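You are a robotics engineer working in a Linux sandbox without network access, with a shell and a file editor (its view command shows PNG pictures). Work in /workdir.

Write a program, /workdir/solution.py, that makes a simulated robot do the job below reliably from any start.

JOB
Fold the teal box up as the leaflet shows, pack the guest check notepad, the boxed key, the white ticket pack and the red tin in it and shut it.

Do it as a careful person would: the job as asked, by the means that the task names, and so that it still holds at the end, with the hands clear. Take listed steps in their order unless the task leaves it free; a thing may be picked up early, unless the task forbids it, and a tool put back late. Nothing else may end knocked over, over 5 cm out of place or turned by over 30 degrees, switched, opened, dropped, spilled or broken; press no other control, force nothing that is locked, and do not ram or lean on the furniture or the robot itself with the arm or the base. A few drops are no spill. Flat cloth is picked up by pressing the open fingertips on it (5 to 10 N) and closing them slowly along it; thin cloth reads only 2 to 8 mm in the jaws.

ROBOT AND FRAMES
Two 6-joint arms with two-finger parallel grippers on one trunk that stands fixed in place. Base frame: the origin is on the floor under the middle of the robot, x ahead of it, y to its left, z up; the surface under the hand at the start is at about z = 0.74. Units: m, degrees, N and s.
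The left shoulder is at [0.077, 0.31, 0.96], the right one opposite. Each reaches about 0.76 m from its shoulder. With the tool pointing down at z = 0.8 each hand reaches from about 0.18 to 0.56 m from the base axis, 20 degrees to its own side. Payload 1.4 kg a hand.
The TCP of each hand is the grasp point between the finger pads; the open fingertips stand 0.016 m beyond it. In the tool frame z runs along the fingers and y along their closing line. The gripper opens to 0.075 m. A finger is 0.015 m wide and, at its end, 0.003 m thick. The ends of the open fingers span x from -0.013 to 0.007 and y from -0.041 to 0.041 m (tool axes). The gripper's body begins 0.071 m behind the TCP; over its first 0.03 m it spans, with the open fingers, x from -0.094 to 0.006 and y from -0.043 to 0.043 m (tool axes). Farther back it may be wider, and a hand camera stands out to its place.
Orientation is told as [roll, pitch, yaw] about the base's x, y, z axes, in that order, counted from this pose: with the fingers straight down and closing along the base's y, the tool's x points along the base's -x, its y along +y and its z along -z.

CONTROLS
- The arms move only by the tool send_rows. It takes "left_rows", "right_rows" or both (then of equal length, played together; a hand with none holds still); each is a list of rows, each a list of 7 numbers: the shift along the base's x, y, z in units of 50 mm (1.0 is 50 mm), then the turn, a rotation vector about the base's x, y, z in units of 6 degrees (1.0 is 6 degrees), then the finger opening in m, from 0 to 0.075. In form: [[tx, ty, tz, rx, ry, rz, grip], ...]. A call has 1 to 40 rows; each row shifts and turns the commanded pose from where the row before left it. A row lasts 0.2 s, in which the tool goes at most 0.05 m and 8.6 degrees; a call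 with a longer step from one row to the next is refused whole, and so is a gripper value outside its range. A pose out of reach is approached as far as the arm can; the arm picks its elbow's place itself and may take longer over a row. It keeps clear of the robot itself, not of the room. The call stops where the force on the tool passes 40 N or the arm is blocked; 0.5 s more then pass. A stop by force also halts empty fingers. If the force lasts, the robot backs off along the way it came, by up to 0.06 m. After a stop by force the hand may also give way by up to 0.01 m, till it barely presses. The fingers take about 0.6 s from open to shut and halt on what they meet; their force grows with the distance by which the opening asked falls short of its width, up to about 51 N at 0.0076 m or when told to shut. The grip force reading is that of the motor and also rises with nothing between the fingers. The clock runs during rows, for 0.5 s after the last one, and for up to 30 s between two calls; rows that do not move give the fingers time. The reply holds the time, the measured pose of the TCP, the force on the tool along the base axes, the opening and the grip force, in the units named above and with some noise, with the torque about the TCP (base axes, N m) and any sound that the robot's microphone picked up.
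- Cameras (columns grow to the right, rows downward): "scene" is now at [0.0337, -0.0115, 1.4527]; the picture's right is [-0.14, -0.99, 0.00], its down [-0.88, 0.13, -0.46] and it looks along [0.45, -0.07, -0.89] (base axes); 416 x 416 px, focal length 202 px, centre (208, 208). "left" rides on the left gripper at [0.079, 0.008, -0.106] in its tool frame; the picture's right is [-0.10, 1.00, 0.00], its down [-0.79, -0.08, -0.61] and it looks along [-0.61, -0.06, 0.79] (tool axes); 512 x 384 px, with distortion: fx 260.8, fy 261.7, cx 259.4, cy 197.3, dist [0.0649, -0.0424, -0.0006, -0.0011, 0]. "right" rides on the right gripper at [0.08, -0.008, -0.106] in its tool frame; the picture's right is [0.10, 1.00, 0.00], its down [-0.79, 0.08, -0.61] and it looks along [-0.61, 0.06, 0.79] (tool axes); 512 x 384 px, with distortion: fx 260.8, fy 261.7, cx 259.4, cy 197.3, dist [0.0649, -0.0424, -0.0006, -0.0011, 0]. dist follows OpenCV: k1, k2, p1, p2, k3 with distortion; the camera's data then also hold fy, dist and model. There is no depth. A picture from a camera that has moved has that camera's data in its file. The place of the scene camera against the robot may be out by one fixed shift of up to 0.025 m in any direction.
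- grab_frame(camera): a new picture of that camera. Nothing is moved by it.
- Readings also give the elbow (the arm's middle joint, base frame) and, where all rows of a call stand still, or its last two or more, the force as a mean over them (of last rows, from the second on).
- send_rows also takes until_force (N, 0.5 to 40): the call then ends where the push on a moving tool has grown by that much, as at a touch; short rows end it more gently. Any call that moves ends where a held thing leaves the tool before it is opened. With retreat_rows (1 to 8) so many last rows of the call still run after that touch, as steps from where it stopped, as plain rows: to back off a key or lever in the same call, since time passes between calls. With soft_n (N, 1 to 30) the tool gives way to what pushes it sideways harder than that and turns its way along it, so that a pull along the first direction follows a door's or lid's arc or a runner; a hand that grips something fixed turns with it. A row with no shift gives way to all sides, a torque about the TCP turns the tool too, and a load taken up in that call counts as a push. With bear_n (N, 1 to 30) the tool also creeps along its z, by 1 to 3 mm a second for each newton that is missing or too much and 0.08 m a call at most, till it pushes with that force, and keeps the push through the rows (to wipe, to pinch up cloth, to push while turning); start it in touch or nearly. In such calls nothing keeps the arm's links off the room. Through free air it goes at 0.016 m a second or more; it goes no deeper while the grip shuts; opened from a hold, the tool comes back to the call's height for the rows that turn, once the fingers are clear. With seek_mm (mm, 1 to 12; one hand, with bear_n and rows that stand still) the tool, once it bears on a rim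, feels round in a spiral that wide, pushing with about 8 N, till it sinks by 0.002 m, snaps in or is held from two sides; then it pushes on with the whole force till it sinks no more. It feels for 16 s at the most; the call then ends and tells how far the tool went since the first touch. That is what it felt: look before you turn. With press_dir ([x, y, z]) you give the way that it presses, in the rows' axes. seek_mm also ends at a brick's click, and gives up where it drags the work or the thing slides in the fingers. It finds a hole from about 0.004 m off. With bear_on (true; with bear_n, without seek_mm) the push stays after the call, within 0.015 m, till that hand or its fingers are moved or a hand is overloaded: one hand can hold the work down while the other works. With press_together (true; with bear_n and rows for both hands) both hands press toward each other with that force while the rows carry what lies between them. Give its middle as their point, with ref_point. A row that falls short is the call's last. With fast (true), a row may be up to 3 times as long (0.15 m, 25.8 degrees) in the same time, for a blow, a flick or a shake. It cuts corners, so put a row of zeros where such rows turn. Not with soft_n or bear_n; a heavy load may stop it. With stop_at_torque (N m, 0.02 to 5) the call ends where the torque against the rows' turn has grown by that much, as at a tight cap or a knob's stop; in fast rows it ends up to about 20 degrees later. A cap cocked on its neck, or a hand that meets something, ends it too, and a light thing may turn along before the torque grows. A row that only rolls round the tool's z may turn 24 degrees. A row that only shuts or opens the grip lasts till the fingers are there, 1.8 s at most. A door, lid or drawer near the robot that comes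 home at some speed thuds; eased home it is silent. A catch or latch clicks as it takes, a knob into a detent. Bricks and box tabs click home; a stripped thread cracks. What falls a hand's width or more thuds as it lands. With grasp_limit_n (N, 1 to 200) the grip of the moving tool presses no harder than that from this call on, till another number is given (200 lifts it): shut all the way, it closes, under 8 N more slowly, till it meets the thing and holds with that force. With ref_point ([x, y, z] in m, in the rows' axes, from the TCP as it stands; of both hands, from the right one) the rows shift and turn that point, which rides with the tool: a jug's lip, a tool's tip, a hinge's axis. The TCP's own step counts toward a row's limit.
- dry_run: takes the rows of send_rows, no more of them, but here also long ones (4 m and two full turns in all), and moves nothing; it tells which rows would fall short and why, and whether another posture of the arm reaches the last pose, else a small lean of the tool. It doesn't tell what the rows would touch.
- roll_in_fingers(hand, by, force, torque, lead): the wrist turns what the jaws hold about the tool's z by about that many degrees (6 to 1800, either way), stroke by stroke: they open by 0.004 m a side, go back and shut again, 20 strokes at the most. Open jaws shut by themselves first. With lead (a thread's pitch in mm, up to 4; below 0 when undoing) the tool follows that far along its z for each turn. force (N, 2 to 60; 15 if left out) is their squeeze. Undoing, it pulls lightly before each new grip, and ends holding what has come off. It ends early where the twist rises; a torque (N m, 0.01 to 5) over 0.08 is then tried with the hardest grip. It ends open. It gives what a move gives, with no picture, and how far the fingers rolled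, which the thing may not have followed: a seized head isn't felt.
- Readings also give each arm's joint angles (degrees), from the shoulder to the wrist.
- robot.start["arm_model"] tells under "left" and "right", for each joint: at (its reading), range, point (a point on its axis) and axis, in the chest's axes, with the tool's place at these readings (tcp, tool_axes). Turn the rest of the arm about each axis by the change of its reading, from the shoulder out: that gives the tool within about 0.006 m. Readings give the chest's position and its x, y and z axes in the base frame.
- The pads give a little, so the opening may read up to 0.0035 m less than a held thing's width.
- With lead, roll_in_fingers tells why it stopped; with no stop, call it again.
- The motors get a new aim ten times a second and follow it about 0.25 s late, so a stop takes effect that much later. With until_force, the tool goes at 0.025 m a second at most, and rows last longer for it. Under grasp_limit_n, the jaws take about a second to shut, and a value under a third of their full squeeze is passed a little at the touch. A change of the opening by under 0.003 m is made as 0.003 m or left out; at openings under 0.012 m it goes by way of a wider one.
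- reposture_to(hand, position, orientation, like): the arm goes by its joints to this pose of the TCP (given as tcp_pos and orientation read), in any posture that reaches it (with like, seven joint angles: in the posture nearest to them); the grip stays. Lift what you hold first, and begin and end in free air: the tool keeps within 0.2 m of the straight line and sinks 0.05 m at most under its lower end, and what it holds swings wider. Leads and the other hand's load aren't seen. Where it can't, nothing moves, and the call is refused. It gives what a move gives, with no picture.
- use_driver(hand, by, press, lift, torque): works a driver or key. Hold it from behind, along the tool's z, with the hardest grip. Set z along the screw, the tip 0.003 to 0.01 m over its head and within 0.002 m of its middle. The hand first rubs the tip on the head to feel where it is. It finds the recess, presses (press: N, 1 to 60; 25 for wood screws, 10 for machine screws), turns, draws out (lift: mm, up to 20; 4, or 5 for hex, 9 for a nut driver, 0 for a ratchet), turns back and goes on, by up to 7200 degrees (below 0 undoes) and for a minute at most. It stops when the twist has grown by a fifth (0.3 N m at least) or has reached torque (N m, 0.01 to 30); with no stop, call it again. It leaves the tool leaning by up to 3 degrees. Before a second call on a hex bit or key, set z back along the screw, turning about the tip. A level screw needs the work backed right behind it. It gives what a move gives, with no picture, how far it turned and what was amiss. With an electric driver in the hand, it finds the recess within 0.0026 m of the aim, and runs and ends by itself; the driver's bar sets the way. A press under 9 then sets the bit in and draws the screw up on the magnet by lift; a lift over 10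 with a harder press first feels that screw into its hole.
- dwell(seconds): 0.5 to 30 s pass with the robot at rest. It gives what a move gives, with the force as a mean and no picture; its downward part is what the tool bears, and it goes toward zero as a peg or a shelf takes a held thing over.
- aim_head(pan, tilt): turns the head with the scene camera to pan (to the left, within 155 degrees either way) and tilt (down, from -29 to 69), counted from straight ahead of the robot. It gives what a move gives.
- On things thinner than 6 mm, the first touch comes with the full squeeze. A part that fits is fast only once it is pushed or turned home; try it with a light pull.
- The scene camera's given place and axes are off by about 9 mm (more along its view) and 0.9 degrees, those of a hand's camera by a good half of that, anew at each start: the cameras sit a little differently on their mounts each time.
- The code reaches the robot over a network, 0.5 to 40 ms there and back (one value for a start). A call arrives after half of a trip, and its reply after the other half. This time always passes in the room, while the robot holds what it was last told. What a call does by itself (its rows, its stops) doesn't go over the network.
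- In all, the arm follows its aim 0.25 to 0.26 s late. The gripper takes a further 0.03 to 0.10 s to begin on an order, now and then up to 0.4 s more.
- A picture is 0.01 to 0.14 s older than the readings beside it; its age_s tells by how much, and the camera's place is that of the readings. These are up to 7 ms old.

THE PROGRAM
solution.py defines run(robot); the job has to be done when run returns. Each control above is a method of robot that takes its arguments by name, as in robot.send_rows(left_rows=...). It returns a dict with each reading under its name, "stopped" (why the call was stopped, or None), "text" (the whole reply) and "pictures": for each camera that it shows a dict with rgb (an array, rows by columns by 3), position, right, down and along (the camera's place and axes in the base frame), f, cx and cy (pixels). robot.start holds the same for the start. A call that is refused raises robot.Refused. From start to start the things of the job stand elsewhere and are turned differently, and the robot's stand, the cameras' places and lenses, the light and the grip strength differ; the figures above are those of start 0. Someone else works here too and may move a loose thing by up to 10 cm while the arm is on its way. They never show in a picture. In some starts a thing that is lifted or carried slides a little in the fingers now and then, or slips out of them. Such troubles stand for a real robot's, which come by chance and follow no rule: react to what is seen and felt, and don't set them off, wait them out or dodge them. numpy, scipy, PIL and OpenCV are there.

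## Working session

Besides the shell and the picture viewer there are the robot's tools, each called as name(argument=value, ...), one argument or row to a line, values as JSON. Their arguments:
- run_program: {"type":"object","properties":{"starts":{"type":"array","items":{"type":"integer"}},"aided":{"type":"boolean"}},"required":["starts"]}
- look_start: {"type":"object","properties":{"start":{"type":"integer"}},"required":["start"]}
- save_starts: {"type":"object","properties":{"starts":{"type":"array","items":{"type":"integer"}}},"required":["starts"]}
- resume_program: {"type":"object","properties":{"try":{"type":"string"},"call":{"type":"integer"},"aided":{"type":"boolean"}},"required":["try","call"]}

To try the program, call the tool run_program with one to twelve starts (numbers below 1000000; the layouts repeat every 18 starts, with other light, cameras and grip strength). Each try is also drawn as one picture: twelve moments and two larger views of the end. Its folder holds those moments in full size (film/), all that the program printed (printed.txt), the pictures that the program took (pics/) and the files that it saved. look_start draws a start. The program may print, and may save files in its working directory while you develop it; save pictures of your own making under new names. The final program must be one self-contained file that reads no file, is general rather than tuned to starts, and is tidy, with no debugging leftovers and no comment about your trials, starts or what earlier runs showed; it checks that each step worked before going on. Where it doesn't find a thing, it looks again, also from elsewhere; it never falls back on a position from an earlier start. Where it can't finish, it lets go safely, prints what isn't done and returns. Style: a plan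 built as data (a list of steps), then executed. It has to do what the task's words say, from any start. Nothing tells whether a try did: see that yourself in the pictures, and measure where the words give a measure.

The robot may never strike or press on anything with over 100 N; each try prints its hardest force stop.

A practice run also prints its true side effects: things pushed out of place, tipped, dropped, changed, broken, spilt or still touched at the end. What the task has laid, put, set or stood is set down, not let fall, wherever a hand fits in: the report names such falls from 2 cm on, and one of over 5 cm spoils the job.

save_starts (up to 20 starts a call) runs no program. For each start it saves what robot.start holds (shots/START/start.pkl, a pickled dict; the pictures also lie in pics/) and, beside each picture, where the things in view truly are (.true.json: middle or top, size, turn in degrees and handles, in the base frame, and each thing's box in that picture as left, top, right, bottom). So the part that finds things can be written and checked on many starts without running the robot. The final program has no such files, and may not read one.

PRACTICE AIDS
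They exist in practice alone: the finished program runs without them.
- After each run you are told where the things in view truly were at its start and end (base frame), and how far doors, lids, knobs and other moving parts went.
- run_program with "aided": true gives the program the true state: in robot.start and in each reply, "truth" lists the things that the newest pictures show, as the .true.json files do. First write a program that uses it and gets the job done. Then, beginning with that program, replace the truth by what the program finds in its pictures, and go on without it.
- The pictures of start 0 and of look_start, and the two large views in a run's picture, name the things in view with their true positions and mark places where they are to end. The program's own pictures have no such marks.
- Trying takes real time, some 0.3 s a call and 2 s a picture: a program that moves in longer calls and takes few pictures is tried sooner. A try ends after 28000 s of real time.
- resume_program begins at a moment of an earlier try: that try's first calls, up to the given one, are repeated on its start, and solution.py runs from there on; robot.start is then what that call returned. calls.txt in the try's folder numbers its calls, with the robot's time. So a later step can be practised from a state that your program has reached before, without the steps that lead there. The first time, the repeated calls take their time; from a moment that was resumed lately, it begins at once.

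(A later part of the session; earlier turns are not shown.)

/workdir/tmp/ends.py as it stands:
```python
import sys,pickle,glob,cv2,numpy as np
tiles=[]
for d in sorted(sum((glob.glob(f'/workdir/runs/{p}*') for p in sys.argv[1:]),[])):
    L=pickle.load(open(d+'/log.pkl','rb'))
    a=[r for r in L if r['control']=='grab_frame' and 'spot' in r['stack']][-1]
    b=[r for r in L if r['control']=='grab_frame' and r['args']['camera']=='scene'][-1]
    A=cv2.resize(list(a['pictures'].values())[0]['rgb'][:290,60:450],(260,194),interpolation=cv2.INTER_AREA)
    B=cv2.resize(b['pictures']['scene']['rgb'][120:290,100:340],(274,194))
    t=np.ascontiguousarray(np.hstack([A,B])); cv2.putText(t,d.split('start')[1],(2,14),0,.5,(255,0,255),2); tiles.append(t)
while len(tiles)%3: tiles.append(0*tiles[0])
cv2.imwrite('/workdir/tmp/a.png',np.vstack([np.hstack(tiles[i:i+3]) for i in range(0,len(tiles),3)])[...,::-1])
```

run_program(
  starts=[3012,3013,3014,3015,3016,3017,3018,3019,3020,3021,3022,3023],
)

```text
start 3012: the program ran to its end; ended at 1384 s after 784 calls; force stops 0; side effects: none; picture: runs/109_start3012/film.png
truly, at the start (base frame, m): teal box middle [0.387, -0.209, 0.741], turned -169.0 degrees; guest check notepad middle [0.501, 0.137, 0.748], turned 115.0 degrees; teal box inside top [0.388, -0.211, 0.742], turned -169.0 degrees; boxed key middle [0.341, 0.12, 0.748], turned -60.0 degrees; white ticket pack middle [0.621, 0.134, 0.748], turned 110.0 degrees; red tin middle [0.5, 0.003, 0.748], turned -44.0 degrees; teal box right front ear middle [0.242, -0.135, 0.741], turned to -0.0 degrees (shut 90.0, open 0.0); teal box right side middle [0.261, -0.235, 0.741], turned to 0.0 degrees (shut 90.0, open 0.0); teal box front wall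 middle [0.367, -0.109, 0.741], turned to -0.0 degrees (shut 90.0, open 0.0); teal box wall top middle [0.361, -0.08, 0.741], turned to -0.0 degrees (shut 90.0, open 0.0); teal box inner wall middle [0.355, -0.051, 0.741], turned to -0.0 degrees (shut 90.0, open 0.0); teal box right back ear middle [0.282, -0.334, 0.741], turned to 0.0 degrees (shut 90.0, open 0.0); teal box back wall middle [0.408, -0.31, 0.741], turned to -0.0 degrees (shut 90.0, open 0.0); teal box left front ear middle [0.493, -0.085, 0.741], turned to -0.0 degrees (shut 90.0, open 0.0); teal box left side middle [0.513, -0.184, 0.741], turned to 0.0 degrees (shut 90.0, open 0.0); teal box right lid wing middle [0.311, -0.433, 0.741], turned to 0.0 degrees (shut 90.0, open 0.0)
truly, at the end (base frame, m): white ticket pack middle [0.377, -0.401, 0.766], turned 101.0 degrees; red tin middle [0.368, -0.34, 0.766], turned 11.0 degrees; teal box left lid wing middle [0.278, -0.39, 0.775], turned to 95.2 degrees (shut 90.0, open 0.0); teal box left side middle [0.272, -0.393, 0.769], turned to 89.3 degrees (shut 90.0, open 0.0); teal box wall top middle [0.386, -0.445, 0.796], turned to 87.7 degrees (shut 90.0, open 0.0); teal box lid middle [0.371, -0.368, 0.796], turned to 92.0 degrees (shut 90.0, open 0.0); teal box lid flap middle [0.384, -0.439, 0.773], turned to 87.9 degrees (shut 90.0, open 0.0); teal box inner wall middle [0.385, -0.442, 0.769], turned to 91.6 degrees (shut 90.0, open 0.0); teal box front wall middle [0.386, -0.447, 0.769], turned to 89.5 degrees (shut 90.0, open 0.0); teal box back wall middle [0.358, -0.3, 0.769], turned to 87.8 degrees (shut 90.0, open 0.0); short divider middle [0.316, -0.675, 0.755], turned -90.0 degrees; teal box right side middle [0.471, -0.355, 0.769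], turned to 89.3 degrees (shut 90.0, open 0.0); short divider middle [0.35, -0.675, 0.755], turned -90.0 degrees; divider rest middle [0.35, -0.675, 0.746], turned -90.0 degrees; long divider middle [0.384, -0.675, 0.755], turned -90.0 degrees; keepsake box lid middle [0.52, -0.658, 0.756], turned -90.0 degrees
truly, parts that move: teal box right front ear turns from 90 (shut) to 0 (open) degrees: -0 at the start, -19.3 to 151.8 on the way, 89.6 at the end; teal box right side turns from 90 (shut) to 0 (open) degrees: 0 at the start, 0 to 146.1 on the way, 89.3 at the end; teal box front wall turns from 90 (shut) to 0 (open) degrees: -0 at the start, -0.3 to 90.5 on the way, 89.5 at the end; teal box wall top turns from 90 (shut) to 0 (open) degrees: -0 at the start, -1.1 to 89.3 on the way, 87.7 at the end; teal box inner wall turns from 90 (shut) to 0 (open) degrees: -0 at the start, -0.2 to 128.3 on the way, 91.6 at the end; teal box right back ear turns from 90 (shut) to 0 (open) degrees: 0 at the start, -19.2 to 151.6 on the way, 90 at the end; teal box back wall turns from 90 (shut) to 0 (open) degrees: -0 at the start, -1.2 to 90.4 on the way, 87.8 at the end; teal box left front ear turns from 90 (shut) to 0 (open) degrees: -0 at the start, -10.3 to 152.9 on the way, 89.7 at the end
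done 784

start 3013: the program ran to its end; ended at 1755 s after 999 calls; force stops 3, the hardest at 40 N; side effects: none; picture: runs/109_start3013/film.png
truly, at the start (base frame, m): teal box middle [0.447, -0.277, 0.741], turned -9.0 degrees; guest check notepad middle [0.469, 0.109, 0.748], turned 116.0 degrees; teal box inside top [0.448, -0.275, 0.742], turned -9.0 degrees; boxed key middle [0.339, 0.009, 0.75], turned 90.0 degrees; white ticket pack middle [0.712, 0.138, 0.748], turned 96.0 degrees; red tin middle [0.598, 0.155, 0.748], turned -18.0 degrees; teal box left back ear middle [0.337, -0.156, 0.741], turned to 0.0 degrees (shut 90.0, open 0.0); teal box left side middle [0.32, -0.256, 0.741], turned to -0.0 degrees (shut 90.0, open 0.0); teal box back wall middle [0.463, -0.176, 0.741], turned to 0.0 degrees (shut 90.0, open 0.0); teal box left lid wing middle [0.362, -0.056, 0.741], turned to -0.0 degrees (shut 90.0, open 0.0); teal box lid middle [0.479, -0.078, 0.741], turned to -0.0 degrees (shut 90.0, open 0.0); teal box left front ear middle [0.305, -0.357, 0.741], turned to 0.0 degrees (shut 90.0, open 0.0); teal box front wall middle [0.431, -0.378, 0.741], turned to -0.0 degrees (shut 90.0, open 0.0); teal box lid flap middle [0.494, 0.015, 0.741], turned to 0.0 degrees (shut 90.0, open 0.0); teal box right back ear middle [0.59, -0.196, 0.741], turned to 0.0 degrees (shut 90.0, open 0.0); teal box wall top middle [0.427, -0.407, 0.741], turned to 0.0 degrees (shut 90.0, open 0.0)
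truly, at the end (base frame, m): red tin middle [0.421, -0.325, 0.766], turned -78.0 degrees; teal box left lid wing middle [0.336, -0.382, 0.774], turned to 97.6 degrees (shut 90.0, open 0.0); teal box left side middle [0.33, -0.386, 0.769], turned to 89.3 degrees (shut 90.0, open 0.0); teal box wall top middle [0.447, -0.429, 0.796], turned to 87.6 degrees (shut 90.0, open 0.0); teal box lid middle [0.427, -0.354, 0.796], turned to 92.4 degrees (shut 90.0, open 0.0); teal box lid flap middle [0.446, -0.423, 0.772], turned to 87.5 degrees (shut 90.0, open 0.0); teal box inner wall middle [0.446, -0.426, 0.769], turned to 91.7 degrees (shut 90.0, open 0.0); teal box front wall middle [0.448, -0.431, 0.769], turned to 89.5 degrees (shut 90.0, open 0.0); teal box back wall middle [0.409, -0.286, 0.769], turned to 87.9 degrees (shut 90.0, open 0.0); teal box right lid wing middle [0.522, -0.332, 0.774], turned to 89.5 degrees (shut 90.0, open 0.0); teal box right side middle [0.526, -0.333, 0.769], turned to 89.3 degrees (shut 90.0, open 0.0); short divider middle [0.366, -0.725, 0.755], turned -90.0 degrees; short divider middle [0.4, -0.725, 0.755], turned -90.0 degrees; divider rest middle [0.4, -0.725, 0.746], turned -90.0 degrees; long divider middle [0.434, -0.725, 0.755], turned -90.0 degrees
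truly, parts that move: teal box left back ear turns from 90 (shut) to 0 (open) degrees: 0 at the start, -22.7 to 153 on the way, 88.9 at the end; teal box left side turns from 90 (shut) to 0 (open) degrees: -0 at the start, -0 to 147.3 on the way, 89.3 at the end; teal box back wall turns from 90 (shut) to 0 (open) degrees: 0 at the start, -1.1 to 90.4 on the way, 87.9 at the end; teal box left lid wing turns from 90 (shut) to 0 (open) degrees: -0 at the start, -0 to 164.3 on the way, 97.6 at the end; teal box lid turns from 90 (shut) to 0 (open) degrees: -0 at the start, -1.4 to 92.4 on the way, 92.4 at the end; teal box left front ear turns from 90 (shut) to 0 (open) degrees: 0 at the start, -22.8 to 152.2 on the way, 89.6 at the end; teal box front wall turns from 90 (shut) to 0 (open) degrees: -0 at the start, -0.3 to 90.5 on the way, 89.5 at the end; teal box lid flap turns from 90 (shut) to 0 (open) degrees: 0 at the start, -0.1 to 113.3 on the way, 87.5 at the end
done 999

start 3014: the program ran to its end; ended at 1269 s after 711 calls; force stops 0; side effects: none; picture: runs/109_start3014/film.png
truly, at the start (base frame, m): teal box middle [0.376, -0.389, 0.741], turned 2.0 degrees; guest check notepad middle [0.379, 0.043, 0.748], turned 139.0 degrees; teal box inside top [0.376, -0.388, 0.742], turned 2.0 degrees; boxed key middle [0.616, 0.057, 0.748], turned 48.0 degrees; white ticket pack middle [0.5, 0.131, 0.748], turned -98.0 degrees; red tin middle [0.517, -0.064, 0.748], turned 4.0 degrees; teal box left back ear middle [0.245, -0.292, 0.741], turned to 0.0 degrees (shut 90.0, open 0.0); teal box back wall middle [0.373, -0.287, 0.741], turned to -0.0 degrees (shut 90.0, open 0.0); teal box left lid wing middle [0.251, -0.189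, 0.741], turned to 0.0 degrees (shut 90.0, open 0.0); teal box lid middle [0.37, -0.189, 0.741], turned to 0.0 degrees (shut 90.0, open 0.0); teal box left side middle [0.248, -0.394, 0.741], turned to 0.0 degrees (shut 90.0, open 0.0); teal box lid flap middle [0.367, -0.094, 0.741], turned to -0.0 degrees (shut 90.0, open 0.0); teal box right back ear middle [0.501, -0.284, 0.741], turned to 0.0 degrees (shut 90.0, open 0.0); teal box right lid wing middle [0.489, -0.181, 0.741], turned to 0.0 degrees (shut 90.0, open 0.0); teal box left front ear middle [0.252, -0.495, 0.741], turned to -0.0 degrees (shut 90.0, open 0.0); teal box front wall middle [0.38, -0.492, 0.741], turned to -0.0 degrees (shut 90.0, open 0.0)
truly, at the end (base frame, m): white ticket pack middle [0.398, -0.396, 0.766], turned -70.0 degrees; red tin middle [0.38, -0.344, 0.766], turned -50.0 degrees; teal box left lid wing middle [0.298, -0.403, 0.772], turned to 93.5 degrees (shut 90.0, open 0.0); teal box left side middle [0.294, -0.407, 0.769], turned to 89.5 degrees (shut 90.0, open 0.0); teal box lid middle [0.387, -0.368, 0.794], turned to 93.9 degrees (shut 90.0, open 0.0); teal box wall top middle [0.413, -0.442, 0.796], turned to 88.7 degrees (shut 90.0, open 0.0); teal box inner wall middle [0.412, -0.439, 0.769], turned to 90.5 degrees (shut 90.0, open 0.0); teal box front wall middle [0.414, -0.444, 0.769], turned to 89.5 degrees (shut 90.0, open 0.0); teal box back wall middle [0.364, -0.302, 0.769], turned to 87.9 degrees (shut 90.0, open 0.0); teal box right side middle [0.484, -0.339, 0.769], turned to 89.5 degrees (shut 90.0, open 0.0); short divider middle [0.316, -0.725, 0.755], turned -90.0 degrees; short divider middle [0.35, -0.725, 0.755], turned -90.0 degrees; divider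 rest middle [0.35, -0.725, 0.746], turned -90.0 degrees; long divider middle [0.384, -0.725, 0.755], turned -90.0 degrees
truly, parts that move: teal box left back ear turns from 90 (shut) to 0 (open) degrees: 0 at the start, -23.7 to 152.1 on the way, 88.6 at the end; teal box back wall turns from 90 (shut) to 0 (open) degrees: -0 at the start, -0.6 to 90.4 on the way, 87.9 at the end; teal box left lid wing turns from 90 (shut) to 0 (open) degrees: 0 at the start, 0 to 157.5 on the way, 93.5 at the end; teal box lid turns from 90 (shut) to 0 (open) degrees: 0 at the start, -1.5 to 93.9 on the way, 93.9 at the end; teal box left side turns from 90 (shut) to 0 (open) degrees: 0 at the start, 0 to 147.6 on the way, 89.5 at the end; teal box lid flap turns from 90 (shut) to 0 (open) degrees: -0 at the start, -0 to 110.5 on the way, 86.1 at the end; teal box right back ear turns from 90 (shut) to 0 (open) degrees: 0 at the start, -20.5 to 151.6 on the way, 83.7 at the end; teal box right lid wing turns from 90 (shut) to 0 (open) degrees: 0 at the start, 0 to 157 on the way, 93.7 at the end
done 711

start 3015: the program ran to its end; ended at 1358 s after 741 calls; force stops 0; side effects: none; picture: runs/109_start3015/film.png
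truly, at the start (base frame, m): teal box middle [0.486, -0.332, 0.741], turned 38.0 degrees; guest check notepad middle [0.552, 0.13, 0.748], turned -171.0 degrees; teal box inside top [0.485, -0.331, 0.742], turned 38.0 degrees; boxed key middle [0.4, 0.094, 0.748], turned 91.0 degrees; white ticket pack middle [0.681, 0.037, 0.748], turned -118.0 degrees; red tin middle [0.519, 0.012, 0.748], turned -148.0 degrees; teal box lid middle [0.363, -0.174, 0.741], turned to 0.0 degrees (shut 90.0, open 0.0); teal box back wall middle [0.423, -0.252, 0.741], turned to -0.0 degrees (shut 90.0, open 0.0); teal box left lid wing middle [0.267, -0.244, 0.741], turned to 0.0 degrees (shut 90.0, open 0.0); teal box left back ear middle [0.322, -0.331, 0.741], turned to 0.0 degrees (shut 90.0, open 0.0); teal box lid flap middle [0.305, -0.099, 0.741], turned to 0.0 degrees (shut 90.0, open 0.0); teal box right lid wing middle [0.454, -0.098, 0.741], turned to 0.0 degrees (shut 90.0, open 0.0); teal box right back ear middle [0.525, -0.173, 0.741], turned to 0.0 degrees (shut 90.0, open 0.0); teal box left side middle [0.384, -0.411, 0.741], turned to 0.0 degrees (shut 90.0, open 0.0); teal box right side middle [0.587, -0.253, 0.741], turned to -0.0 degrees (shut 90.0, open 0.0); teal box front wall middle [0.549, -0.413, 0.741], turned to -0.0 degrees (shut 90.0, open 0.0)
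truly, at the end (base frame, m): red tin middle [0.46, -0.28, 0.766], turned -21.0 degrees; teal box left lid wing middle [0.378, -0.34, 0.776], turned to 97.9 degrees (shut 90.0, open 0.0); teal box left side middle [0.372, -0.343, 0.769], turned to 89.7 degrees (shut 90.0, open 0.0); teal box wall top middle [0.488, -0.387, 0.796], turned to 85.7 degrees (shut 90.0, open 0.0); teal box lid middle [0.468, -0.312, 0.797], turned to 91.6 degrees (shut 90.0, open 0.0); teal box lid flap middle [0.487, -0.381, 0.774], turned to 88.2 degrees (shut 90.0, open 0.0); teal box inner wall middle [0.487, -0.385, 0.769], turned to 93.5 degrees (shut 90.0, open 0.0); teal box front wall middle [0.489, -0.39, 0.769], turned to 89.5 degrees (shut 90.0, open 0.0); teal box back wall middle [0.45, -0.244, 0.769], turned to 87.8 degrees (shut 90.0, open 0.0); short divider middle [0.416, -0.675, 0.755], turned -90.0 degrees; short divider middle [0.45, -0.675, 0.755], turned -90.0 degrees; divider rest middle [0.45, -0.675, 0.746], turned -90.0 degrees; long divider middle [0.484, -0.675, 0.755], turned -90.0 degrees; teal box right lid wing middle [0.562, -0.291, 0.775], turned to 94.5 degrees (shut 90.0, open 0.0); teal box right side middle [0.567, -0.291, 0.769], turned to 89.2 degrees (shut 90.0, open 0.0)
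truly, parts that move: teal box lid turns from 90 (shut) to 0 (open) degrees: 0 at the start, -2 to 91.6 on the way, 91.6 at the end; teal box back wall turns from 90 (shut) to 0 (open) degrees: -0 at the start, -1.4 to 90.4 on the way, 87.8 at the end; teal box left lid wing turns from 90 (shut) to 0 (open) degrees: 0 at the start, 0 to 164.3 on the way, 97.9 at the end; teal box left back ear turns from 90 (shut) to 0 (open) degrees: 0 at the start, -14.1 to 152.7 on the way, 90 at the end; teal box lid flap turns from 90 (shut) to 0 (open) degrees: 0 at the start, 0 to 115.4 on the way, 88.2 at the end; teal box right lid wing turns from 90 (shut) to 0 (open) degrees: 0 at the start, 0 to 159 on the way, 94.5 at the end; teal box right back ear turns from 90 (shut) to 0 (open) degrees: 0 at the start, -12 to 152 on the way, 88.5 at the end; teal box left side turns from 90 (shut) to 0 (open) degrees: 0 at the start, 0 to 144.7 on the way, 89.7 at the end
done 741

start 3016: the program ran to its end; ended at 1188 s after 696 calls; force stops 0; side effects: none; picture: runs/109_start3016/film.png
truly, at the start (base frame, m): teal box middle [0.37, -0.303, 0.741], turned 23.0 degrees; guest check notepad middle [0.447, 0.144, 0.748], turned -171.0 degrees; teal box inside top [0.37, -0.302, 0.742], turned 23.0 degrees; boxed key middle [0.303, 0.177, 0.748], turned -86.0 degrees; white ticket pack middle [0.551, 0.187, 0.748], turned 117.0 degrees; red tin middle [0.227, 0.114, 0.748], turned -7.0 degrees; teal box lid middle [0.293, -0.118, 0.741], turned to -0.0 degrees (shut 90.0, open 0.0); teal box back wall middle [0.331, -0.208, 0.741], turned to -0.0 degrees (shut 90.0, open 0.0); teal box left lid wing middle [0.182, -0.16, 0.741], turned to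 0.0 degrees (shut 90.0, open 0.0); teal box right lid wing middle [0.401, -0.068, 0.741], turned to 0.0 degrees (shut 90.0, open 0.0); teal box left back ear middle [0.213, -0.259, 0.741], turned to 0.0 degrees (shut 90.0, open 0.0); teal box lid flap middle [0.256, -0.03, 0.741], turned to -0.0 degrees (shut 90.0, open 0.0); teal box right back ear middle [0.45, -0.16, 0.741], turned to 0.0 degrees (shut 90.0, open 0.0); teal box left side middle [0.252, -0.352, 0.741], turned to 0.0 degrees (shut 90.0, open 0.0); teal box right side middle [0.489, -0.253, 0.741], turned to 0.0 degrees (shut 90.0, open 0.0); teal box front wall middle [0.41, -0.397, 0.741], turned to -0.0 degrees (shut 90.0, open 0.0)
truly, at the end (base frame, m): white ticket pack middle [0.428, -0.376, 0.766], turned -68.0 degrees; red tin middle [0.401, -0.323, 0.766], turned 23.0 degrees; teal box left lid wing middle [0.327, -0.386, 0.773], turned to 92.1 degrees (shut 90.0, open 0.0); teal box left side middle [0.323, -0.39, 0.769], turned to 89.4 degrees (shut 90.0, open 0.0); teal box wall top middle [0.444, -0.42, 0.796], turned to 88.4 degrees (shut 90.0, open 0.0); teal box lid middle [0.415, -0.348, 0.794], turned to 93.0 degrees (shut 90.0, open 0.0); short divider middle [0.266, -0.625, 0.755], turned -90.0 degrees; short divider middle [0.3, -0.625, 0.755], turned -90.0 degrees; teal box lid flap middle [0.442, -0.415, 0.769], turned to 86.9 degrees (shut 90.0, open 0.0); teal box inner wall middle [0.443, -0.418, 0.769], turned to 90.8 degrees (shut 90.0, open 0.0); teal box front wall middle [0.445, -0.423, 0.769], turned to 89.5 degrees (shut 90.0, open 0.0); long divider middle [0.334, -0.625, 0.755], turned -90.0 degrees; divider rest middle [0.3, -0.625, 0.746], turned -90.0 degrees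; teal box back wall middle [0.39, -0.283, 0.769], turned to 88.2 degrees (shut 90.0, open 0.0); teal box right back ear middle [0.458, -0.259, 0.769], turned to 89.5 degrees (shut 90.0, open 0.0); keepsake box lid middle [0.471, -0.609, 0.756], turned -90.0 degrees
truly, parts that move: teal box lid turns from 90 (shut) to 0 (open) degrees: -0 at the start, -1.3 to 93 on the way, 93 at the end; teal box back wall turns from 90 (shut) to 0 (open) degrees: -0 at the start, -0.9 to 90.4 on the way, 88.2 at the end; teal box left lid wing turns from 90 (shut) to 0 (open) degrees: 0 at the start, 0 to 156 on the way, 92.1 at the end; teal box right lid wing turns from 90 (shut) to 0 (open) degrees: 0 at the start, 0 to 157.3 on the way, 93.7 at the end; teal box left back ear turns from 90 (shut) to 0 (open) degrees: 0 at the start, -16.8 to 152.1 on the way, 88.6 at the end; teal box lid flap turns from 90 (shut) to 0 (open) degrees: -0 at the start, -0.1 to 114.3 on the way, 86.9 at the end; teal box right back ear turns from 90 (shut) to 0 (open) degrees: 0 at the start, -24 to 147.5 on the way, 89.5 at the end; teal box left side turns from 90 (shut) to 0 (open) degrees: 0 at the start, 0 to 145.3 on the way, 89.4 at the end
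done 696

start 3017: the program ran to its end; ended at 1188 s after 678 calls; force stops 0; side effects: none; picture: runs/109_start3017/film.png
truly, at the start (base frame, m): teal box middle [0.461, -0.283, 0.741], turned 1.0 degrees; guest check notepad middle [0.45, 0.146, 0.748], turned 33.0 degrees; teal box inside top [0.461, -0.282, 0.742], turned 1.0 degrees; boxed key middle [0.331, 0.182, 0.748], turned -72.0 degrees; white ticket pack middle [0.654, 0.215, 0.748], turned 34.0 degrees; red tin middle [0.549, 0.235, 0.748], turned -85.0 degrees; teal box left lid wing middle [0.339, -0.08, 0.741], turned to 0.0 degrees (shut 90.0, open 0.0); teal box left back ear middle [0.331, -0.183, 0.741], turned to 0.0 degrees (shut 90.0, open 0.0); teal box lid middle [0.458, -0.082, 0.741], turned to 0.0 degrees (shut 90.0, open 0.0); teal box back wall middle [0.46, -0.181, 0.741], turned to -0.0 degrees (shut 90.0, open 0.0); teal box lid flap middle [0.456, 0.012, 0.741], turned to -0.0 degrees (shut 90.0, open 0.0); teal box left side middle [0.333, -0.285, 0.741], turned to 0.0 degrees (shut 90.0, open 0.0); teal box right lid wing middle [0.577, -0.076, 0.741], turned to 0.0 degrees (shut 90.0, open 0.0); teal box right back ear middle [0.588, -0.179, 0.741], turned to 0.0 degrees (shut 90.0, open 0.0); teal box left front ear middle [0.335, -0.386, 0.741], turned to -0.0 degrees (shut 90.0, open 0.0); teal box front wall middle [0.463, -0.385, 0.741], turned to -0.0 degrees (shut 90.0, open 0.0)
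truly, at the end (base frame, m): red tin middle [0.415, -0.33, 0.766], turned -55.0 degrees; teal box left lid wing middle [0.331, -0.388, 0.775], turned to 94.6 degrees (shut 90.0, open 0.0); teal box left side middle [0.327, -0.391, 0.769], turned to 89.4 degrees (shut 90.0, open 0.0); teal box lid middle [0.423, -0.358, 0.797], turned to 91.7 degrees (shut 90.0, open 0.0); teal box wall top middle [0.444, -0.434, 0.796], turned to 87.8 degrees (shut 90.0, open 0.0); teal box inner wall middle [0.443, -0.431, 0.769], turned to 91.4 degrees (shut 90.0, open 0.0); teal box front wall middle [0.444, -0.436, 0.769], turned to 89.5 degrees (shut 90.0, open 0.0); teal box back wall middle [0.404, -0.291, 0.769], turned to 87.8 degrees (shut 90.0, open 0.0); short divider middle [0.366, -0.625, 0.755], turned -90.0 degrees; short divider middle [0.4, -0.625, 0.755], turned -90.0 degrees; divider rest middle [0.4, -0.625, 0.746], turned -90.0 degrees; long divider middle [0.434, -0.625, 0.755], turned -90.0 degrees; teal box right lid wing middle [0.517, -0.336, 0.775], turned to 92.7 degrees (shut 90.0, open 0.0); teal box right side middle [0.522, -0.337, 0.769], turned to 89.7 degrees (shut 90.0, open 0.0); keepsake box lid middle [0.57, -0.608, 0.756], turned -90.0 degrees
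truly, parts that move: teal box left lid wing turns from 90 (shut) to 0 (open) degrees: 0 at the start, 0 to 159.4 on the way, 94.6 at the end; teal box left back ear turns from 90 (shut) to 0 (open) degrees: 0 at the start, -10.2 to 153.1 on the way, 89.1 at the end; teal box lid turns from 90 (shut) to 0 (open) degrees: 0 at the start, -1.5 to 91.7 on the way, 91.7 at the end; teal box back wall turns from 90 (shut) to 0 (open) degrees: -0 at the start, -0.8 to 90.4 on the way, 87.8 at the end; teal box lid flap turns from 90 (shut) to 0 (open) degrees: -0 at the start, -0 to 127.5 on the way, 88.2 at the end; teal box left side turns from 90 (shut) to 0 (open) degrees: 0 at the start, 0 to 142.8 on the way, 89.4 at the end; teal box right lid wing turns from 90 (shut) to 0 (open) degrees: 0 at the start, 0 to 155.6 on the way, 92.7 at the end; teal box right back ear turns from 90 (shut) to 0 (open) degrees: 0 at the start, -11.4 to 152 on the way, 85.7 at the end
done 678

start 3018: the program ran to its end; ended at 1277 s after 722 calls; force stops 0; side effects: none; picture: runs/109_start3018/film.png
truly, at the start (base frame, m): teal box middle [0.342, -0.277, 0.741], turned -9.0 degrees; guest check notepad middle [0.563, 0.017, 0.748], turned -119.0 degrees; teal box inside top [0.342, -0.276, 0.742], turned -9.0 degrees; boxed key middle [0.247, 0.076, 0.748], turned -99.0 degrees; white ticket pack middle [0.398, 0.131, 0.748], turned 80.0 degrees; red tin middle [0.239, -0.055, 0.75], turned -145.0 degrees; teal box left side middle [0.215, -0.256, 0.741], turned to 0.0 degrees (shut 90.0, open 0.0); teal box front wall middle [0.325, -0.378, 0.741], turned to -0.0 degrees (shut 90.0, open 0.0); teal box back wall middle [0.359, -0.177, 0.741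], turned to -0.0 degrees (shut 90.0, open 0.0); teal box left front ear middle [0.199, -0.356, 0.741], turned to -0.0 degrees (shut 90.0, open 0.0); teal box left back ear middle [0.232, -0.156, 0.741], turned to 0.0 degrees (shut 90.0, open 0.0); teal box wall top middle [0.32, -0.408, 0.741], turned to -0.0 degrees (shut 90.0, open 0.0); teal box inner wall middle [0.316, -0.437, 0.741], turned to -0.0 degrees (shut 90.0, open 0.0); teal box right side middle [0.469, -0.299, 0.741], turned to -0.0 degrees (shut 90.0, open 0.0); teal box lid middle [0.375, -0.079, 0.741], turned to 0.0 degrees (shut 90.0, open 0.0); teal box right front ear middle [0.452, -0.399, 0.741], turned to -0.0 degrees (shut 90.0, open 0.0)
truly, at the end (base frame, m): guest check notepad middle [0.377, -0.315, 0.75], turned -69.0 degrees; white ticket pack middle [0.407, -0.365, 0.766], turned -70.0 degrees; red tin middle [0.381, -0.316, 0.766], turned -109.0 degrees; teal box left lid wing middle [0.298, -0.376, 0.774], turned to 93.3 degrees (shut 90.0, open 0.0); teal box left side middle [0.294, -0.38, 0.769], turned to 89.4 degrees (shut 90.0, open 0.0); teal box wall top middle [0.414, -0.415, 0.796], turned to 88.4 degrees (shut 90.0, open 0.0); teal box lid middle [0.388, -0.341, 0.795], turned to 93.0 degrees (shut 90.0, open 0.0); teal box lid flap middle [0.412, -0.409, 0.77], turned to 86.9 degrees (shut 90.0, open 0.0); teal box inner wall middle [0.413, -0.412, 0.769], turned to 90.8 degrees (shut 90.0, open 0.0); teal box front wall middle [0.414, -0.417, 0.769], turned to 89.5 degrees (shut 90.0, open 0.0); teal box back wall middle [0.365, -0.275, 0.769], turned to 87.9 degrees (shut 90.0, open 0.0); teal box right side middle [0.486, -0.313, 0.769], turned to 89.4 degrees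 (shut 90.0, open 0.0); short divider middle [0.266, -0.725, 0.755], turned -90.0 degrees; short divider middle [0.3, -0.725, 0.755], turned -90.0 degrees; long divider middle [0.334, -0.725, 0.755], turned -90.0 degrees; divider rest middle [0.3, -0.725, 0.746], turned -90.0 degrees
truly, parts that move: teal box left side turns from 90 (shut) to 0 (open) degrees: 0 at the start, 0 to 143 on the way, 89.4 at the end; teal box front wall turns from 90 (shut) to 0 (open) degrees: -0 at the start, -0.2 to 90.5 on the way, 89.5 at the end; teal box back wall turns from 90 (shut) to 0 (open) degrees: -0 at the start, -0.6 to 90.4 on the way, 87.9 at the end; teal box left front ear turns from 90 (shut) to 0 (open) degrees: -0 at the start, -10.7 to 151.8 on the way, 89.6 at the end; teal box left back ear turns from 90 (shut) to 0 (open) degrees: 0 at the start, -10.6 to 152.9 on the way, 89.1 at the end; teal box wall top turns from 90 (shut) to 0 (open) degrees: -0 at the start, -0.7 to 89.8 on the way, 88.4 at the end; teal box inner wall turns from 90 (shut) to 0 (open) degrees: -0 at the start, -0.1 to 127.8 on the way, 90.8 at the end; teal box right side turns from 90 (shut) to 0 (open) degrees: -0 at the start, -0 to 142.2 on the way, 89.4 at the end
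done 722

start 3019: the program ran to its end; ended at 1327 s after 762 calls; force stops 0; side effects: none; picture: runs/109_start3019/film.png
truly, at the start (base frame, m): teal box middle [0.405, -0.343, 0.741], turned 3.0 degrees; guest check notepad middle [0.367, 0.122, 0.748], turned 31.0 degrees; teal box inside top [0.405, -0.342, 0.742], turned 3.0 degrees; boxed key middle [0.257, 0.08, 0.748], turned -89.0 degrees; white ticket pack middle [0.46, 0.024, 0.748], turned -9.0 degrees; red tin middle [0.505, 0.14, 0.748], turned 125.0 degrees; teal box left lid wing middle [0.277, -0.144, 0.741], turned to 0.0 degrees (shut 90.0, open 0.0); teal box left back ear middle [0.272, -0.248, 0.741], turned to 0.0 degrees (shut 90.0, open 0.0); teal box lid middle [0.396, -0.142, 0.741], turned to 0.0 degrees (shut 90.0, open 0.0); teal box lid flap middle [0.391, -0.048, 0.741], turned to -0.0 degrees (shut 90.0, open 0.0); teal box back wall middle [0.4, -0.241, 0.741], turned to -0.0 degrees (shut 90.0, open 0.0); teal box left side middle [0.277, -0.349, 0.741], turned to 0.0 degrees (shut 90.0, open 0.0); teal box right lid wing middle [0.514, -0.133, 0.741], turned to 0.0 degrees (shut 90.0, open 0.0); teal box right back ear middle [0.528, -0.236, 0.741], turned to 0.0 degrees (shut 90.0, open 0.0); teal box left front ear middle [0.282, -0.45, 0.741], turned to -0.0 degrees (shut 90.0, open 0.0); teal box right side middle [0.534, -0.337, 0.741], turned to 0.0 degrees (shut 90.0, open 0.0)
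truly, at the end (base frame, m): teal box middle [0.339, -0.385, 0.741], turned 1.0 degrees; red tin middle [0.34, -0.354, 0.766], turned 140.0 degrees; teal box wall top middle [0.34, -0.457, 0.796], turned to 87.7 degrees (shut 90.0, open 0.0); teal box left lid wing middle [0.244, -0.385, 0.777], turned to 97.1 degrees (shut 90.0, open 0.0); teal box lid middle [0.339, -0.379, 0.798], turned to 90.7 degrees (shut 90.0, open 0.0); teal box left side middle [0.238, -0.386, 0.769], turned to 89.2 degrees (shut 90.0, open 0.0); teal box lid flap middle [0.34, -0.451, 0.776], turned to 89.0 degrees (shut 90.0, open 0.0); teal box inner wall middle [0.34, -0.455, 0.769], turned to 91.6 degrees (shut 90.0, open 0.0); teal box front wall middle [0.34, -0.46, 0.769], turned to 89.5 degrees (shut 90.0, open 0.0); teal box left back ear middle [0.266, -0.313, 0.769], turned to 89.5 degrees (shut 90.0, open 0.0); teal box back wall middle [0.338, -0.309, 0.769], turned to 87.8 degrees (shut 90.0, open 0.0); teal box right side middle [0.44, -0.384, 0.769], turned to 89.2 degrees (shut 90.0, open 0.0); short divider middle [0.266, -0.725, 0.755], turned -90.0 degrees; short divider middle [0.3, -0.725, 0.755], turned -90.0 degrees; long divider middle [0.334, -0.725, 0.755], turned -90.0 degrees; divider rest middle [0.3, -0.725, 0.746], turned -90.0 degrees
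truly, parts that move: teal box left lid wing turns from 90 (shut) to 0 (open) degrees: 0 at the start, 0 to 163.3 on the way, 97.1 at the end; teal box left back ear turns from 90 (shut) to 0 (open) degrees: 0 at the start, -6.2 to 152 on the way, 89.5 at the end; teal box lid turns from 90 (shut) to 0 (open) degrees: 0 at the start, -1.9 to 90.7 on the way, 90.7 at the end; teal box lid flap turns from 90 (shut) to 0 (open) degrees: -0 at the start, -0.1 to 110.2 on the way, 89 at the end; teal box back wall turns from 90 (shut) to 0 (open) degrees: -0 at the start, -0.7 to 90.4 on the way, 87.8 at the end; teal box left side turns from 90 (shut) to 0 (open) degrees: 0 at the start, 0 to 141.2 on the way, 89.2 at the end; teal box right lid wing turns from 90 (shut) to 0 (open) degrees: 0 at the start, 0 to 156.5 on the way, 93.4 at the end; teal box right back ear turns from 90 (shut) to 0 (open) degrees: 0 at the start, -9.3 to 151.4 on the way, 82.6 at the end
done 762

start 3020: the program ran to its end; ended at 1227 s after 701 calls; force stops 0; side effects: none; picture: runs/109_start3020/film.png
truly, at the start (base frame, m): teal box middle [0.384, -0.247, 0.741], turned 1.0 degrees; guest check notepad middle [0.373, 0.163, 0.748], turned -19.0 degrees; teal box inside top [0.384, -0.246, 0.742], turned 1.0 degrees; boxed key middle [0.369, 0.265, 0.748], turned 173.0 degrees; white ticket pack middle [0.54, 0.109, 0.748], turned -123.0 degrees; red tin middle [0.462, 0.166, 0.748], turned 98.0 degrees; teal box lid middle [0.381, -0.046, 0.741], turned to 0.0 degrees (shut 90.0, open 0.0); teal box left lid wing middle [0.262, -0.044, 0.741], turned to 0.0 degrees (shut 90.0, open 0.0); teal box back wall middle [0.383, -0.145, 0.741], turned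 to -0.0 degrees (shut 90.0, open 0.0); teal box left back ear middle [0.254, -0.147, 0.741], turned to 0.0 degrees (shut 90.0, open 0.0); teal box lid flap middle [0.38, 0.048, 0.741], turned to -0.0 degrees (shut 90.0, open 0.0); teal box right lid wing middle [0.5, -0.041, 0.741], turned to 0.0 degrees (shut 90.0, open 0.0); teal box left side middle [0.256, -0.249, 0.741], turned to 0.0 degrees (shut 90.0, open 0.0); teal box right back ear middle [0.511, -0.143, 0.741], turned to 0.0 degrees (shut 90.0, open 0.0); teal box right side middle [0.513, -0.245, 0.741], turned to 0.0 degrees (shut 90.0, open 0.0); teal box front wall middle [0.386, -0.349, 0.741], turned to -0.0 degrees (shut 90.0, open 0.0)
truly, at the end (base frame, m): white ticket pack middle [0.423, -0.352, 0.766], turned 115.0 degrees; red tin middle [0.401, -0.298, 0.766], turned 130.0 degrees; teal box left lid wing middle [0.33, -0.368, 0.773], turned to 96.1 degrees (shut 90.0, open 0.0); teal box left side middle [0.325, -0.372, 0.769], turned to 89.4 degrees (shut 90.0, open 0.0); teal box wall top middle [0.447, -0.395, 0.796], turned to 86.8 degrees (shut 90.0, open 0.0); teal box lid middle [0.415, -0.325, 0.794], turned to 92.9 degrees (shut 90.0, open 0.0); short divider middle [0.266, -0.625, 0.755], turned -90.0 degrees; short divider middle [0.3, -0.625, 0.755], turned -90.0 degrees; teal box lid flap middle [0.445, -0.39, 0.769], turned to 87.2 degrees (shut 90.0, open 0.0); teal box inner wall middle [0.446, -0.393, 0.769], turned to 92.4 degrees (shut 90.0, open 0.0); teal box front wall middle [0.448, -0.397, 0.769], turned to 89.5 degrees (shut 90.0, open 0.0); long divider middle [0.334, -0.625, 0.755], turned -90.0 degrees; divider rest middle [0.3, -0.625, 0.746], turned -90.0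 degrees; teal box back wall middle [0.385, -0.261, 0.769], turned to 88.6 degrees (shut 90.0, open 0.0); keepsake box lid middle [0.47, -0.608, 0.756], turned -90.0 degrees; teal box right side middle [0.509, -0.287, 0.769], turned to 89.4 degrees (shut 90.0, open 0.0)
truly, parts that move: teal box lid turns from 90 (shut) to 0 (open) degrees: 0 at the start, -1.4 to 92.9 on the way, 92.9 at the end; teal box left lid wing turns from 90 (shut) to 0 (open) degrees: 0 at the start, 0 to 161.5 on the way, 96.1 at the end; teal box back wall turns from 90 (shut) to 0 (open) degrees: -0 at the start, -0.9 to 90.4 on the way, 88.6 at the end; teal box left back ear turns from 90 (shut) to 0 (open) degrees: 0 at the start, -8.3 to 152.6 on the way, 88.8 at the end; teal box lid flap turns from 90 (shut) to 0 (open) degrees: -0 at the start, -0.1 to 116.9 on the way, 87.2 at the end; teal box right lid wing turns from 90 (shut) to 0 (open) degrees: 0 at the start, 0 to 163.8 on the way, 98.1 at the end; teal box left side turns from 90 (shut) to 0 (open) degrees: 0 at the start, 0 to 141.9 on the way, 89.4 at the end; teal box right back ear turns from 90 (shut) to 0 (open) degrees: 0 at the start, -13.5 to 152.6 on the way, 88.7 at the end
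done 701

start 3021: the program ran to its end; ended at 1190 s after 691 calls; force stops 0; side effects: none; picture: runs/109_start3021/film.png
truly, at the start (base frame, m): teal box middle [0.387, -0.188, 0.741], turned -18.0 degrees; guest check notepad middle [0.439, 0.121, 0.75], turned -90.0 degrees; teal box inside top [0.387, -0.186, 0.742], turned -18.0 degrees; boxed key middle [0.315, 0.125, 0.748], turned 63.0 degrees; white ticket pack middle [0.612, 0.144, 0.748], turned 91.0 degrees; red tin middle [0.598, 0.233, 0.748], turned 119.0 degrees; teal box left lid wing middle [0.338, 0.044, 0.741], turned to 0.0 degrees (shut 90.0, open 0.0); teal box left side middle [0.265, -0.147, 0.741], turned to 0.0 degrees (shut 90.0, open 0.0); teal box left back ear middle [0.297, -0.051, 0.741], turned to 0.0 degrees (shut 90.0, open 0.0); teal box back wall middle [0.419, -0.09, 0.741], turned to -0.0 degrees (shut 90.0, open 0.0); teal box lid flap middle [0.479, 0.093, 0.741], turned to -0.0 degrees (shut 90.0, open 0.0); teal box lid middle [0.449, 0.003, 0.741], turned to -0.0 degrees (shut 90.0, open 0.0); teal box left front ear middle [0.233, -0.244, 0.741], turned to 0.0 degrees (shut 90.0, open 0.0); teal box front wall middle [0.355, -0.285, 0.741], turned to -0.0 degrees (shut 90.0, open 0.0); teal box wall top middle [0.346, -0.313, 0.741], turned to -0.0 degrees (shut 90.0, open 0.0); teal box inner wall middle [0.336, -0.341, 0.741], turned to -0.0 degrees (shut 90.0, open 0.0)
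truly, at the end (base frame, m): red tin middle [0.394, -0.33, 0.766], turned 65.0 degrees; teal box left lid wing middle [0.316, -0.398, 0.773], turned to 96.5 degrees (shut 90.0, open 0.0); teal box left side middle [0.311, -0.402, 0.769], turned to 89.4 degrees (shut 90.0, open 0.0); teal box lid middle [0.403, -0.361, 0.795], turned to 93.3 degrees (shut 90.0, open 0.0); teal box wall top middle [0.431, -0.434, 0.796], turned to 87.3 degrees (shut 90.0, open 0.0); teal box lid flap middle [0.429, -0.428, 0.77], turned to 86.6 degrees (shut 90.0, open 0.0); teal box inner wall middle [0.43, -0.431, 0.769], turned to 91.9 degrees (shut 90.0, open 0.0); teal box front wall middle [0.432, -0.436, 0.769], turned to 89.5 degrees (shut 90.0, open 0.0); short divider middle [0.316, -0.625, 0.755], turned -90.0 degrees; teal box back wall middle [0.378, -0.295, 0.769], turned to 87.9 degrees (shut 90.0, open 0.0); short divider middle [0.35, -0.625, 0.755], turned -90.0 degrees; divider rest middle [0.35, -0.625, 0.746], turned -90.0 degrees; long divider middle [0.384, -0.625, 0.755], turned -90.0 degrees; teal box right side middle [0.5, -0.33, 0.769], turned to 89.4 degrees (shut 90.0, open 0.0); keepsake box lid middle [0.52, -0.608, 0.756], turned -90.0 degrees
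truly, parts that move: teal box left lid wing turns from 90 (shut) to 0 (open) degrees: 0 at the start, 0 to 162.4 on the way, 96.5 at the end; teal box left side turns from 90 (shut) to 0 (open) degrees: 0 at the start, 0 to 142 on the way, 89.4 at the end; teal box left back ear turns from 90 (shut) to 0 (open) degrees: 0 at the start, -8.5 to 152.6 on the way, 88.9 at the end; teal box back wall turns from 90 (shut) to 0 (open) degrees: -0 at the start, -0.3 to 90.4 on the way, 87.9 at the end; teal box lid flap turns from 90 (shut) to 0 (open) degrees: -0 at the start, -0.1 to 105.3 on the way, 86.6 at the end; teal box lid turns from 90 (shut) to 0 (open) degrees: -0 at the start, -2 to 93.3 on the way, 93.3 at the end; teal box left front ear turns from 90 (shut) to 0 (open) degrees: 0 at the start, 0 to 152.7 on the way, 89.6 at the end; teal box front wall turns from 90 (shut) to 0 (open) degrees: -0 at the start, -0.2 to 90.6 on the way, 89.5 at the end
done 691

start 3022: the program ran to its end; ended at 1179 s after 646 calls; force stops 0; side effects: none; picture: runs/109_start3022/film.png
truly, at the start (base frame, m): teal box middle [0.43, -0.277, 0.741], turned 15.0 degrees; guest check notepad middle [0.46, 0.153, 0.748], turned -28.0 degrees; teal box inside top [0.43, -0.276, 0.742], turned 15.0 degrees; boxed key middle [0.333, 0.161, 0.748], turned -73.0 degrees; white ticket pack middle [0.551, 0.19, 0.748], turned 160.0 degrees; red tin middle [0.67, 0.078, 0.748], turned 168.0 degrees; teal box left lid wing middle [0.263, -0.11, 0.741], turned to 0.0 degrees (shut 90.0, open 0.0); teal box lid middle [0.378, -0.083, 0.741], turned to 0.0 degrees (shut 90.0, open 0.0); teal box left back ear middle [0.28, -0.212, 0.741], turned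 to 0.0 degrees (shut 90.0, open 0.0); teal box lid flap middle [0.354, 0.008, 0.741], turned to -0.0 degrees (shut 90.0, open 0.0); teal box back wall middle [0.404, -0.178, 0.741], turned to -0.0 degrees (shut 90.0, open 0.0); teal box left side middle [0.306, -0.31, 0.741], turned to 0.0 degrees (shut 90.0, open 0.0); teal box right lid wing middle [0.492, -0.049, 0.741], turned to 0.0 degrees (shut 90.0, open 0.0); teal box right back ear middle [0.528, -0.146, 0.741], turned to 0.0 degrees (shut 90.0, open 0.0); teal box left front ear middle [0.332, -0.408, 0.741], turned to -0.0 degrees (shut 90.0, open 0.0); teal box right side middle [0.554, -0.244, 0.741], turned to 0.0 degrees (shut 90.0, open 0.0)
truly, at the end (base frame, m): red tin middle [0.36, -0.355, 0.766], turned 108.0 degrees; teal box left lid wing middle [0.276, -0.408, 0.773], turned to 93.5 degrees (shut 90.0, open 0.0); teal box left side middle [0.271, -0.412, 0.769], turned to 89.5 degrees (shut 90.0, open 0.0); teal box wall top middle [0.387, -0.457, 0.796], turned to 88.3 degrees (shut 90.0, open 0.0); teal box lid middle [0.368, -0.381, 0.794], turned to 93.6 degrees (shut 90.0, open 0.0); teal box inner wall middle [0.387, -0.454, 0.769], turned to 90.9 degrees (shut 90.0, open 0.0); teal box front wall middle [0.388, -0.459, 0.769], turned to 89.5 degrees (shut 90.0, open 0.0); teal box back wall middle [0.351, -0.314, 0.769], turned to 87.9 degrees (shut 90.0, open 0.0); teal box right side middle [0.467, -0.362, 0.769], turned to 89.5 degrees (shut 90.0, open 0.0); short divider middle [0.316, -0.675, 0.755], turned -90.0 degrees; short divider middle [0.35, -0.675, 0.755], turned -90.0 degrees; divider rest middle [0.35, -0.675, 0.746], turned -90.0 degrees; long divider middle [0.384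, -0.675, 0.755], turned -90.0 degrees; keepsake box lid middle [0.52, -0.658, 0.756], turned -90.0 degrees
truly, parts that move: teal box left lid wing turns from 90 (shut) to 0 (open) degrees: 0 at the start, 0 to 157.7 on the way, 93.5 at the end; teal box lid turns from 90 (shut) to 0 (open) degrees: 0 at the start, -1.5 to 93.6 on the way, 93.6 at the end; teal box left back ear turns from 90 (shut) to 0 (open) degrees: 0 at the start, -10.7 to 152.9 on the way, 89 at the end; teal box lid flap turns from 90 (shut) to 0 (open) degrees: -0 at the start, -0.1 to 106.4 on the way, 86.3 at the end; teal box back wall turns from 90 (shut) to 0 (open) degrees: -0 at the start, -1 to 90.4 on the way, 87.9 at the end; teal box left side turns from 90 (shut) to 0 (open) degrees: 0 at the start, 0 to 143.1 on the way, 89.5 at the end; teal box right lid wing turns from 90 (shut) to 0 (open) degrees: 0 at the start, 0 to 162.9 on the way, 97.4 at the end; teal box right back ear turns from 90 (shut) to 0 (open) degrees: 0 at the start, -7.3 to 151.8 on the way, 88.4 at the end
done 646

start 3023: the program ran to its end; ended at 1136 s after 652 calls; force stops 0; side effects: none; picture: runs/109_start3023/film.png
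truly, at the start (base frame, m): teal box middle [0.402, -0.272, 0.741], turned 18.0 degrees; guest check notepad middle [0.433, 0.203, 0.748], turned -15.0 degrees; teal box inside top [0.402, -0.271, 0.742], turned 18.0 degrees; boxed key middle [0.321, 0.165, 0.748], turned -65.0 degrees; white ticket pack middle [0.567, 0.214, 0.748], turned -99.0 degrees; red tin middle [0.553, 0.074, 0.748], turned 68.0 degrees; teal box lid middle [0.34, -0.081, 0.741], turned to -0.0 degrees (shut 90.0, open 0.0); teal box back wall middle [0.371, -0.175, 0.741], turned to -0.0 degrees (shut 90.0, open 0.0); teal box left lid wing middle [0.226, -0.114, 0.741], turned to 0.0 degrees (shut 90.0, open 0.0); teal box left back ear middle [0.249, -0.215, 0.741], turned to 0.0 degrees (shut 90.0, open 0.0); teal box lid flap middle [0.311, 0.008, 0.741], turned to -0.0 degrees (shut 90.0, open 0.0); teal box right lid wing middle [0.452, -0.041, 0.741], turned to 0.0 degrees (shut 90.0, open 0.0); teal box right back ear middle [0.493, -0.136, 0.741], turned to 0.0 degrees (shut 90.0, open 0.0); teal box left side middle [0.28, -0.312, 0.741], turned to 0.0 degrees (shut 90.0, open 0.0); teal box right side middle [0.524, -0.233, 0.741], turned to 0.0 degrees (shut 90.0, open 0.0); teal box front wall middle [0.433, -0.37, 0.741], turned to -0.0 degrees (shut 90.0, open 0.0)
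truly, at the end (base frame, m): white ticket pack middle [0.4, -0.397, 0.766], turned -69.0 degrees; red tin middle [0.378, -0.342, 0.766], turned 97.0 degrees; teal box left lid wing middle [0.298, -0.408, 0.774], turned to 93.6 degrees (shut 90.0, open 0.0); teal box left side middle [0.294, -0.412, 0.769], turned to 89.3 degrees (shut 90.0, open 0.0); teal box lid middle [0.387, -0.371, 0.795], turned to 92.6 degrees (shut 90.0, open 0.0); teal box wall top middle [0.415, -0.444, 0.796], turned to 86.8 degrees (shut 90.0, open 0.0); teal box lid flap middle [0.413, -0.438, 0.771], turned to 87.3 degrees (shut 90.0, open 0.0); teal box inner wall middle [0.414, -0.441, 0.769], turned to 92.5 degrees (shut 90.0, open 0.0); teal box front wall middle [0.416, -0.446, 0.769], turned to 89.5 degrees (shut 90.0, open 0.0); teal box back wall middle [0.362, -0.305, 0.769], turned to 87.9 degrees (shut 90.0, open 0.0); short divider middle [0.316, -0.625, 0.755], turned -90.0 degrees; short divider middle [0.35, -0.625, 0.755], turned -90.0 degrees; divider rest middle [0.35, -0.625, 0.746], turned -90.0 degrees; long divider middle [0.384, -0.625, 0.755], turned -90.0 degrees; teal box right side middle [0.483, -0.34, 0.769], turned to 89.3 degrees (shut 90.0, open 0.0); keepsake box lid middle [0.52, -0.608, 0.756], turned -90.0 degrees
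truly, parts that move: teal box lid turns from 90 (shut) to 0 (open) degrees: -0 at the start, -1.3 to 92.6 on the way, 92.6 at the end; teal box back wall turns from 90 (shut) to 0 (open) degrees: -0 at the start, -0.6 to 90.4 on the way, 87.9 at the end; teal box left lid wing turns from 90 (shut) to 0 (open) degrees: 0 at the start, 0 to 157.7 on the way, 93.6 at the end; teal box left back ear turns from 90 (shut) to 0 (open) degrees: 0 at the start, -8 to 152.6 on the way, 90 at the end; teal box lid flap turns from 90 (shut) to 0 (open) degrees: -0 at the start, -0.1 to 113.7 on the way, 87.3 at the end; teal box right lid wing turns from 90 (shut) to 0 (open) degrees: 0 at the start, 0 to 155.8 on the way, 91.4 at the end; teal box right back ear turns from 90 (shut) to 0 (open) degrees: 0 at the start, -12 to 152 on the way, 84.5 at the end; teal box left side turns from 90 (shut) to 0 (open) degrees: 0 at the start, 0 to 141.7 on the way, 89.3 at the end
done 652
```

```bash
cd /workdir; grep -H "FAILED\|! stop\|thud" runs/109*/dev.txt | grep -v "roll_inner\|left the tool" | cut -c6-200; python3 tmp/ends.py 109; grep "STEP" runs/109_start3013/dev.txt
```

```text
109_start3013/dev.txt:#111   ! stop ['pry', 'take_panel', 'fold_panel'] stopped in row 1 (right hand): the force on the tool passed its limit at 40 N (the readings are from after the []
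109_start3013/dev.txt:#334   ! stop ['pry', 'take_panel', 'loosen_inner_wall'] stopped in row 3 (right hand): the force on the tool passed its limit at 40 N (the readings are from after the []
109_start3013/dev.txt:#611   ! stop ['climb', 'take_panel', 'fold_panel'] stopped in row 3 (right hand): the force on the tool passed its limit at 40 N (the readings are from after the []
109_start3013/dev.txt:#843   ! stop ['travel', 'fly', 'set_down']  ["right hand out of reach, approached as far as the arm can: row 3 (row 3: the arm can't take that pose from this posture; short
#0 STEP 0 find the box t=0
#36 STEP 1 find the things t=73
#41 STEP 2 fold up one side t=73
#171 STEP 3 turn the box so that its lid is on the left t=291
#171 STEP 4 fold up the other side t=291
#276 STEP 5 loosen the inner wall t=464
#440 STEP 6 turn in the ears t=728
#494 STEP 7 fold up the front wall and roll the inner wall over the ears t=856
#567 STEP 8 fold up the first wing t=980
#664 STEP 9 fold up the second wing t=1132
#747 STEP 10 fold up the flap t=1267
#790 STEP 11 fold up the back wall t=1338
#823 STEP 12 lay the box ready t=1399
#833 STEP 13 pack the guest check notepad t=1416
#856 STEP 14 pack the boxed key t=1448
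#889 STEP 15 pack the white ticket pack t=1506
#939 STEP 16 pack the red tin t=1614
#970 STEP 17 shut the lid t=1671
```

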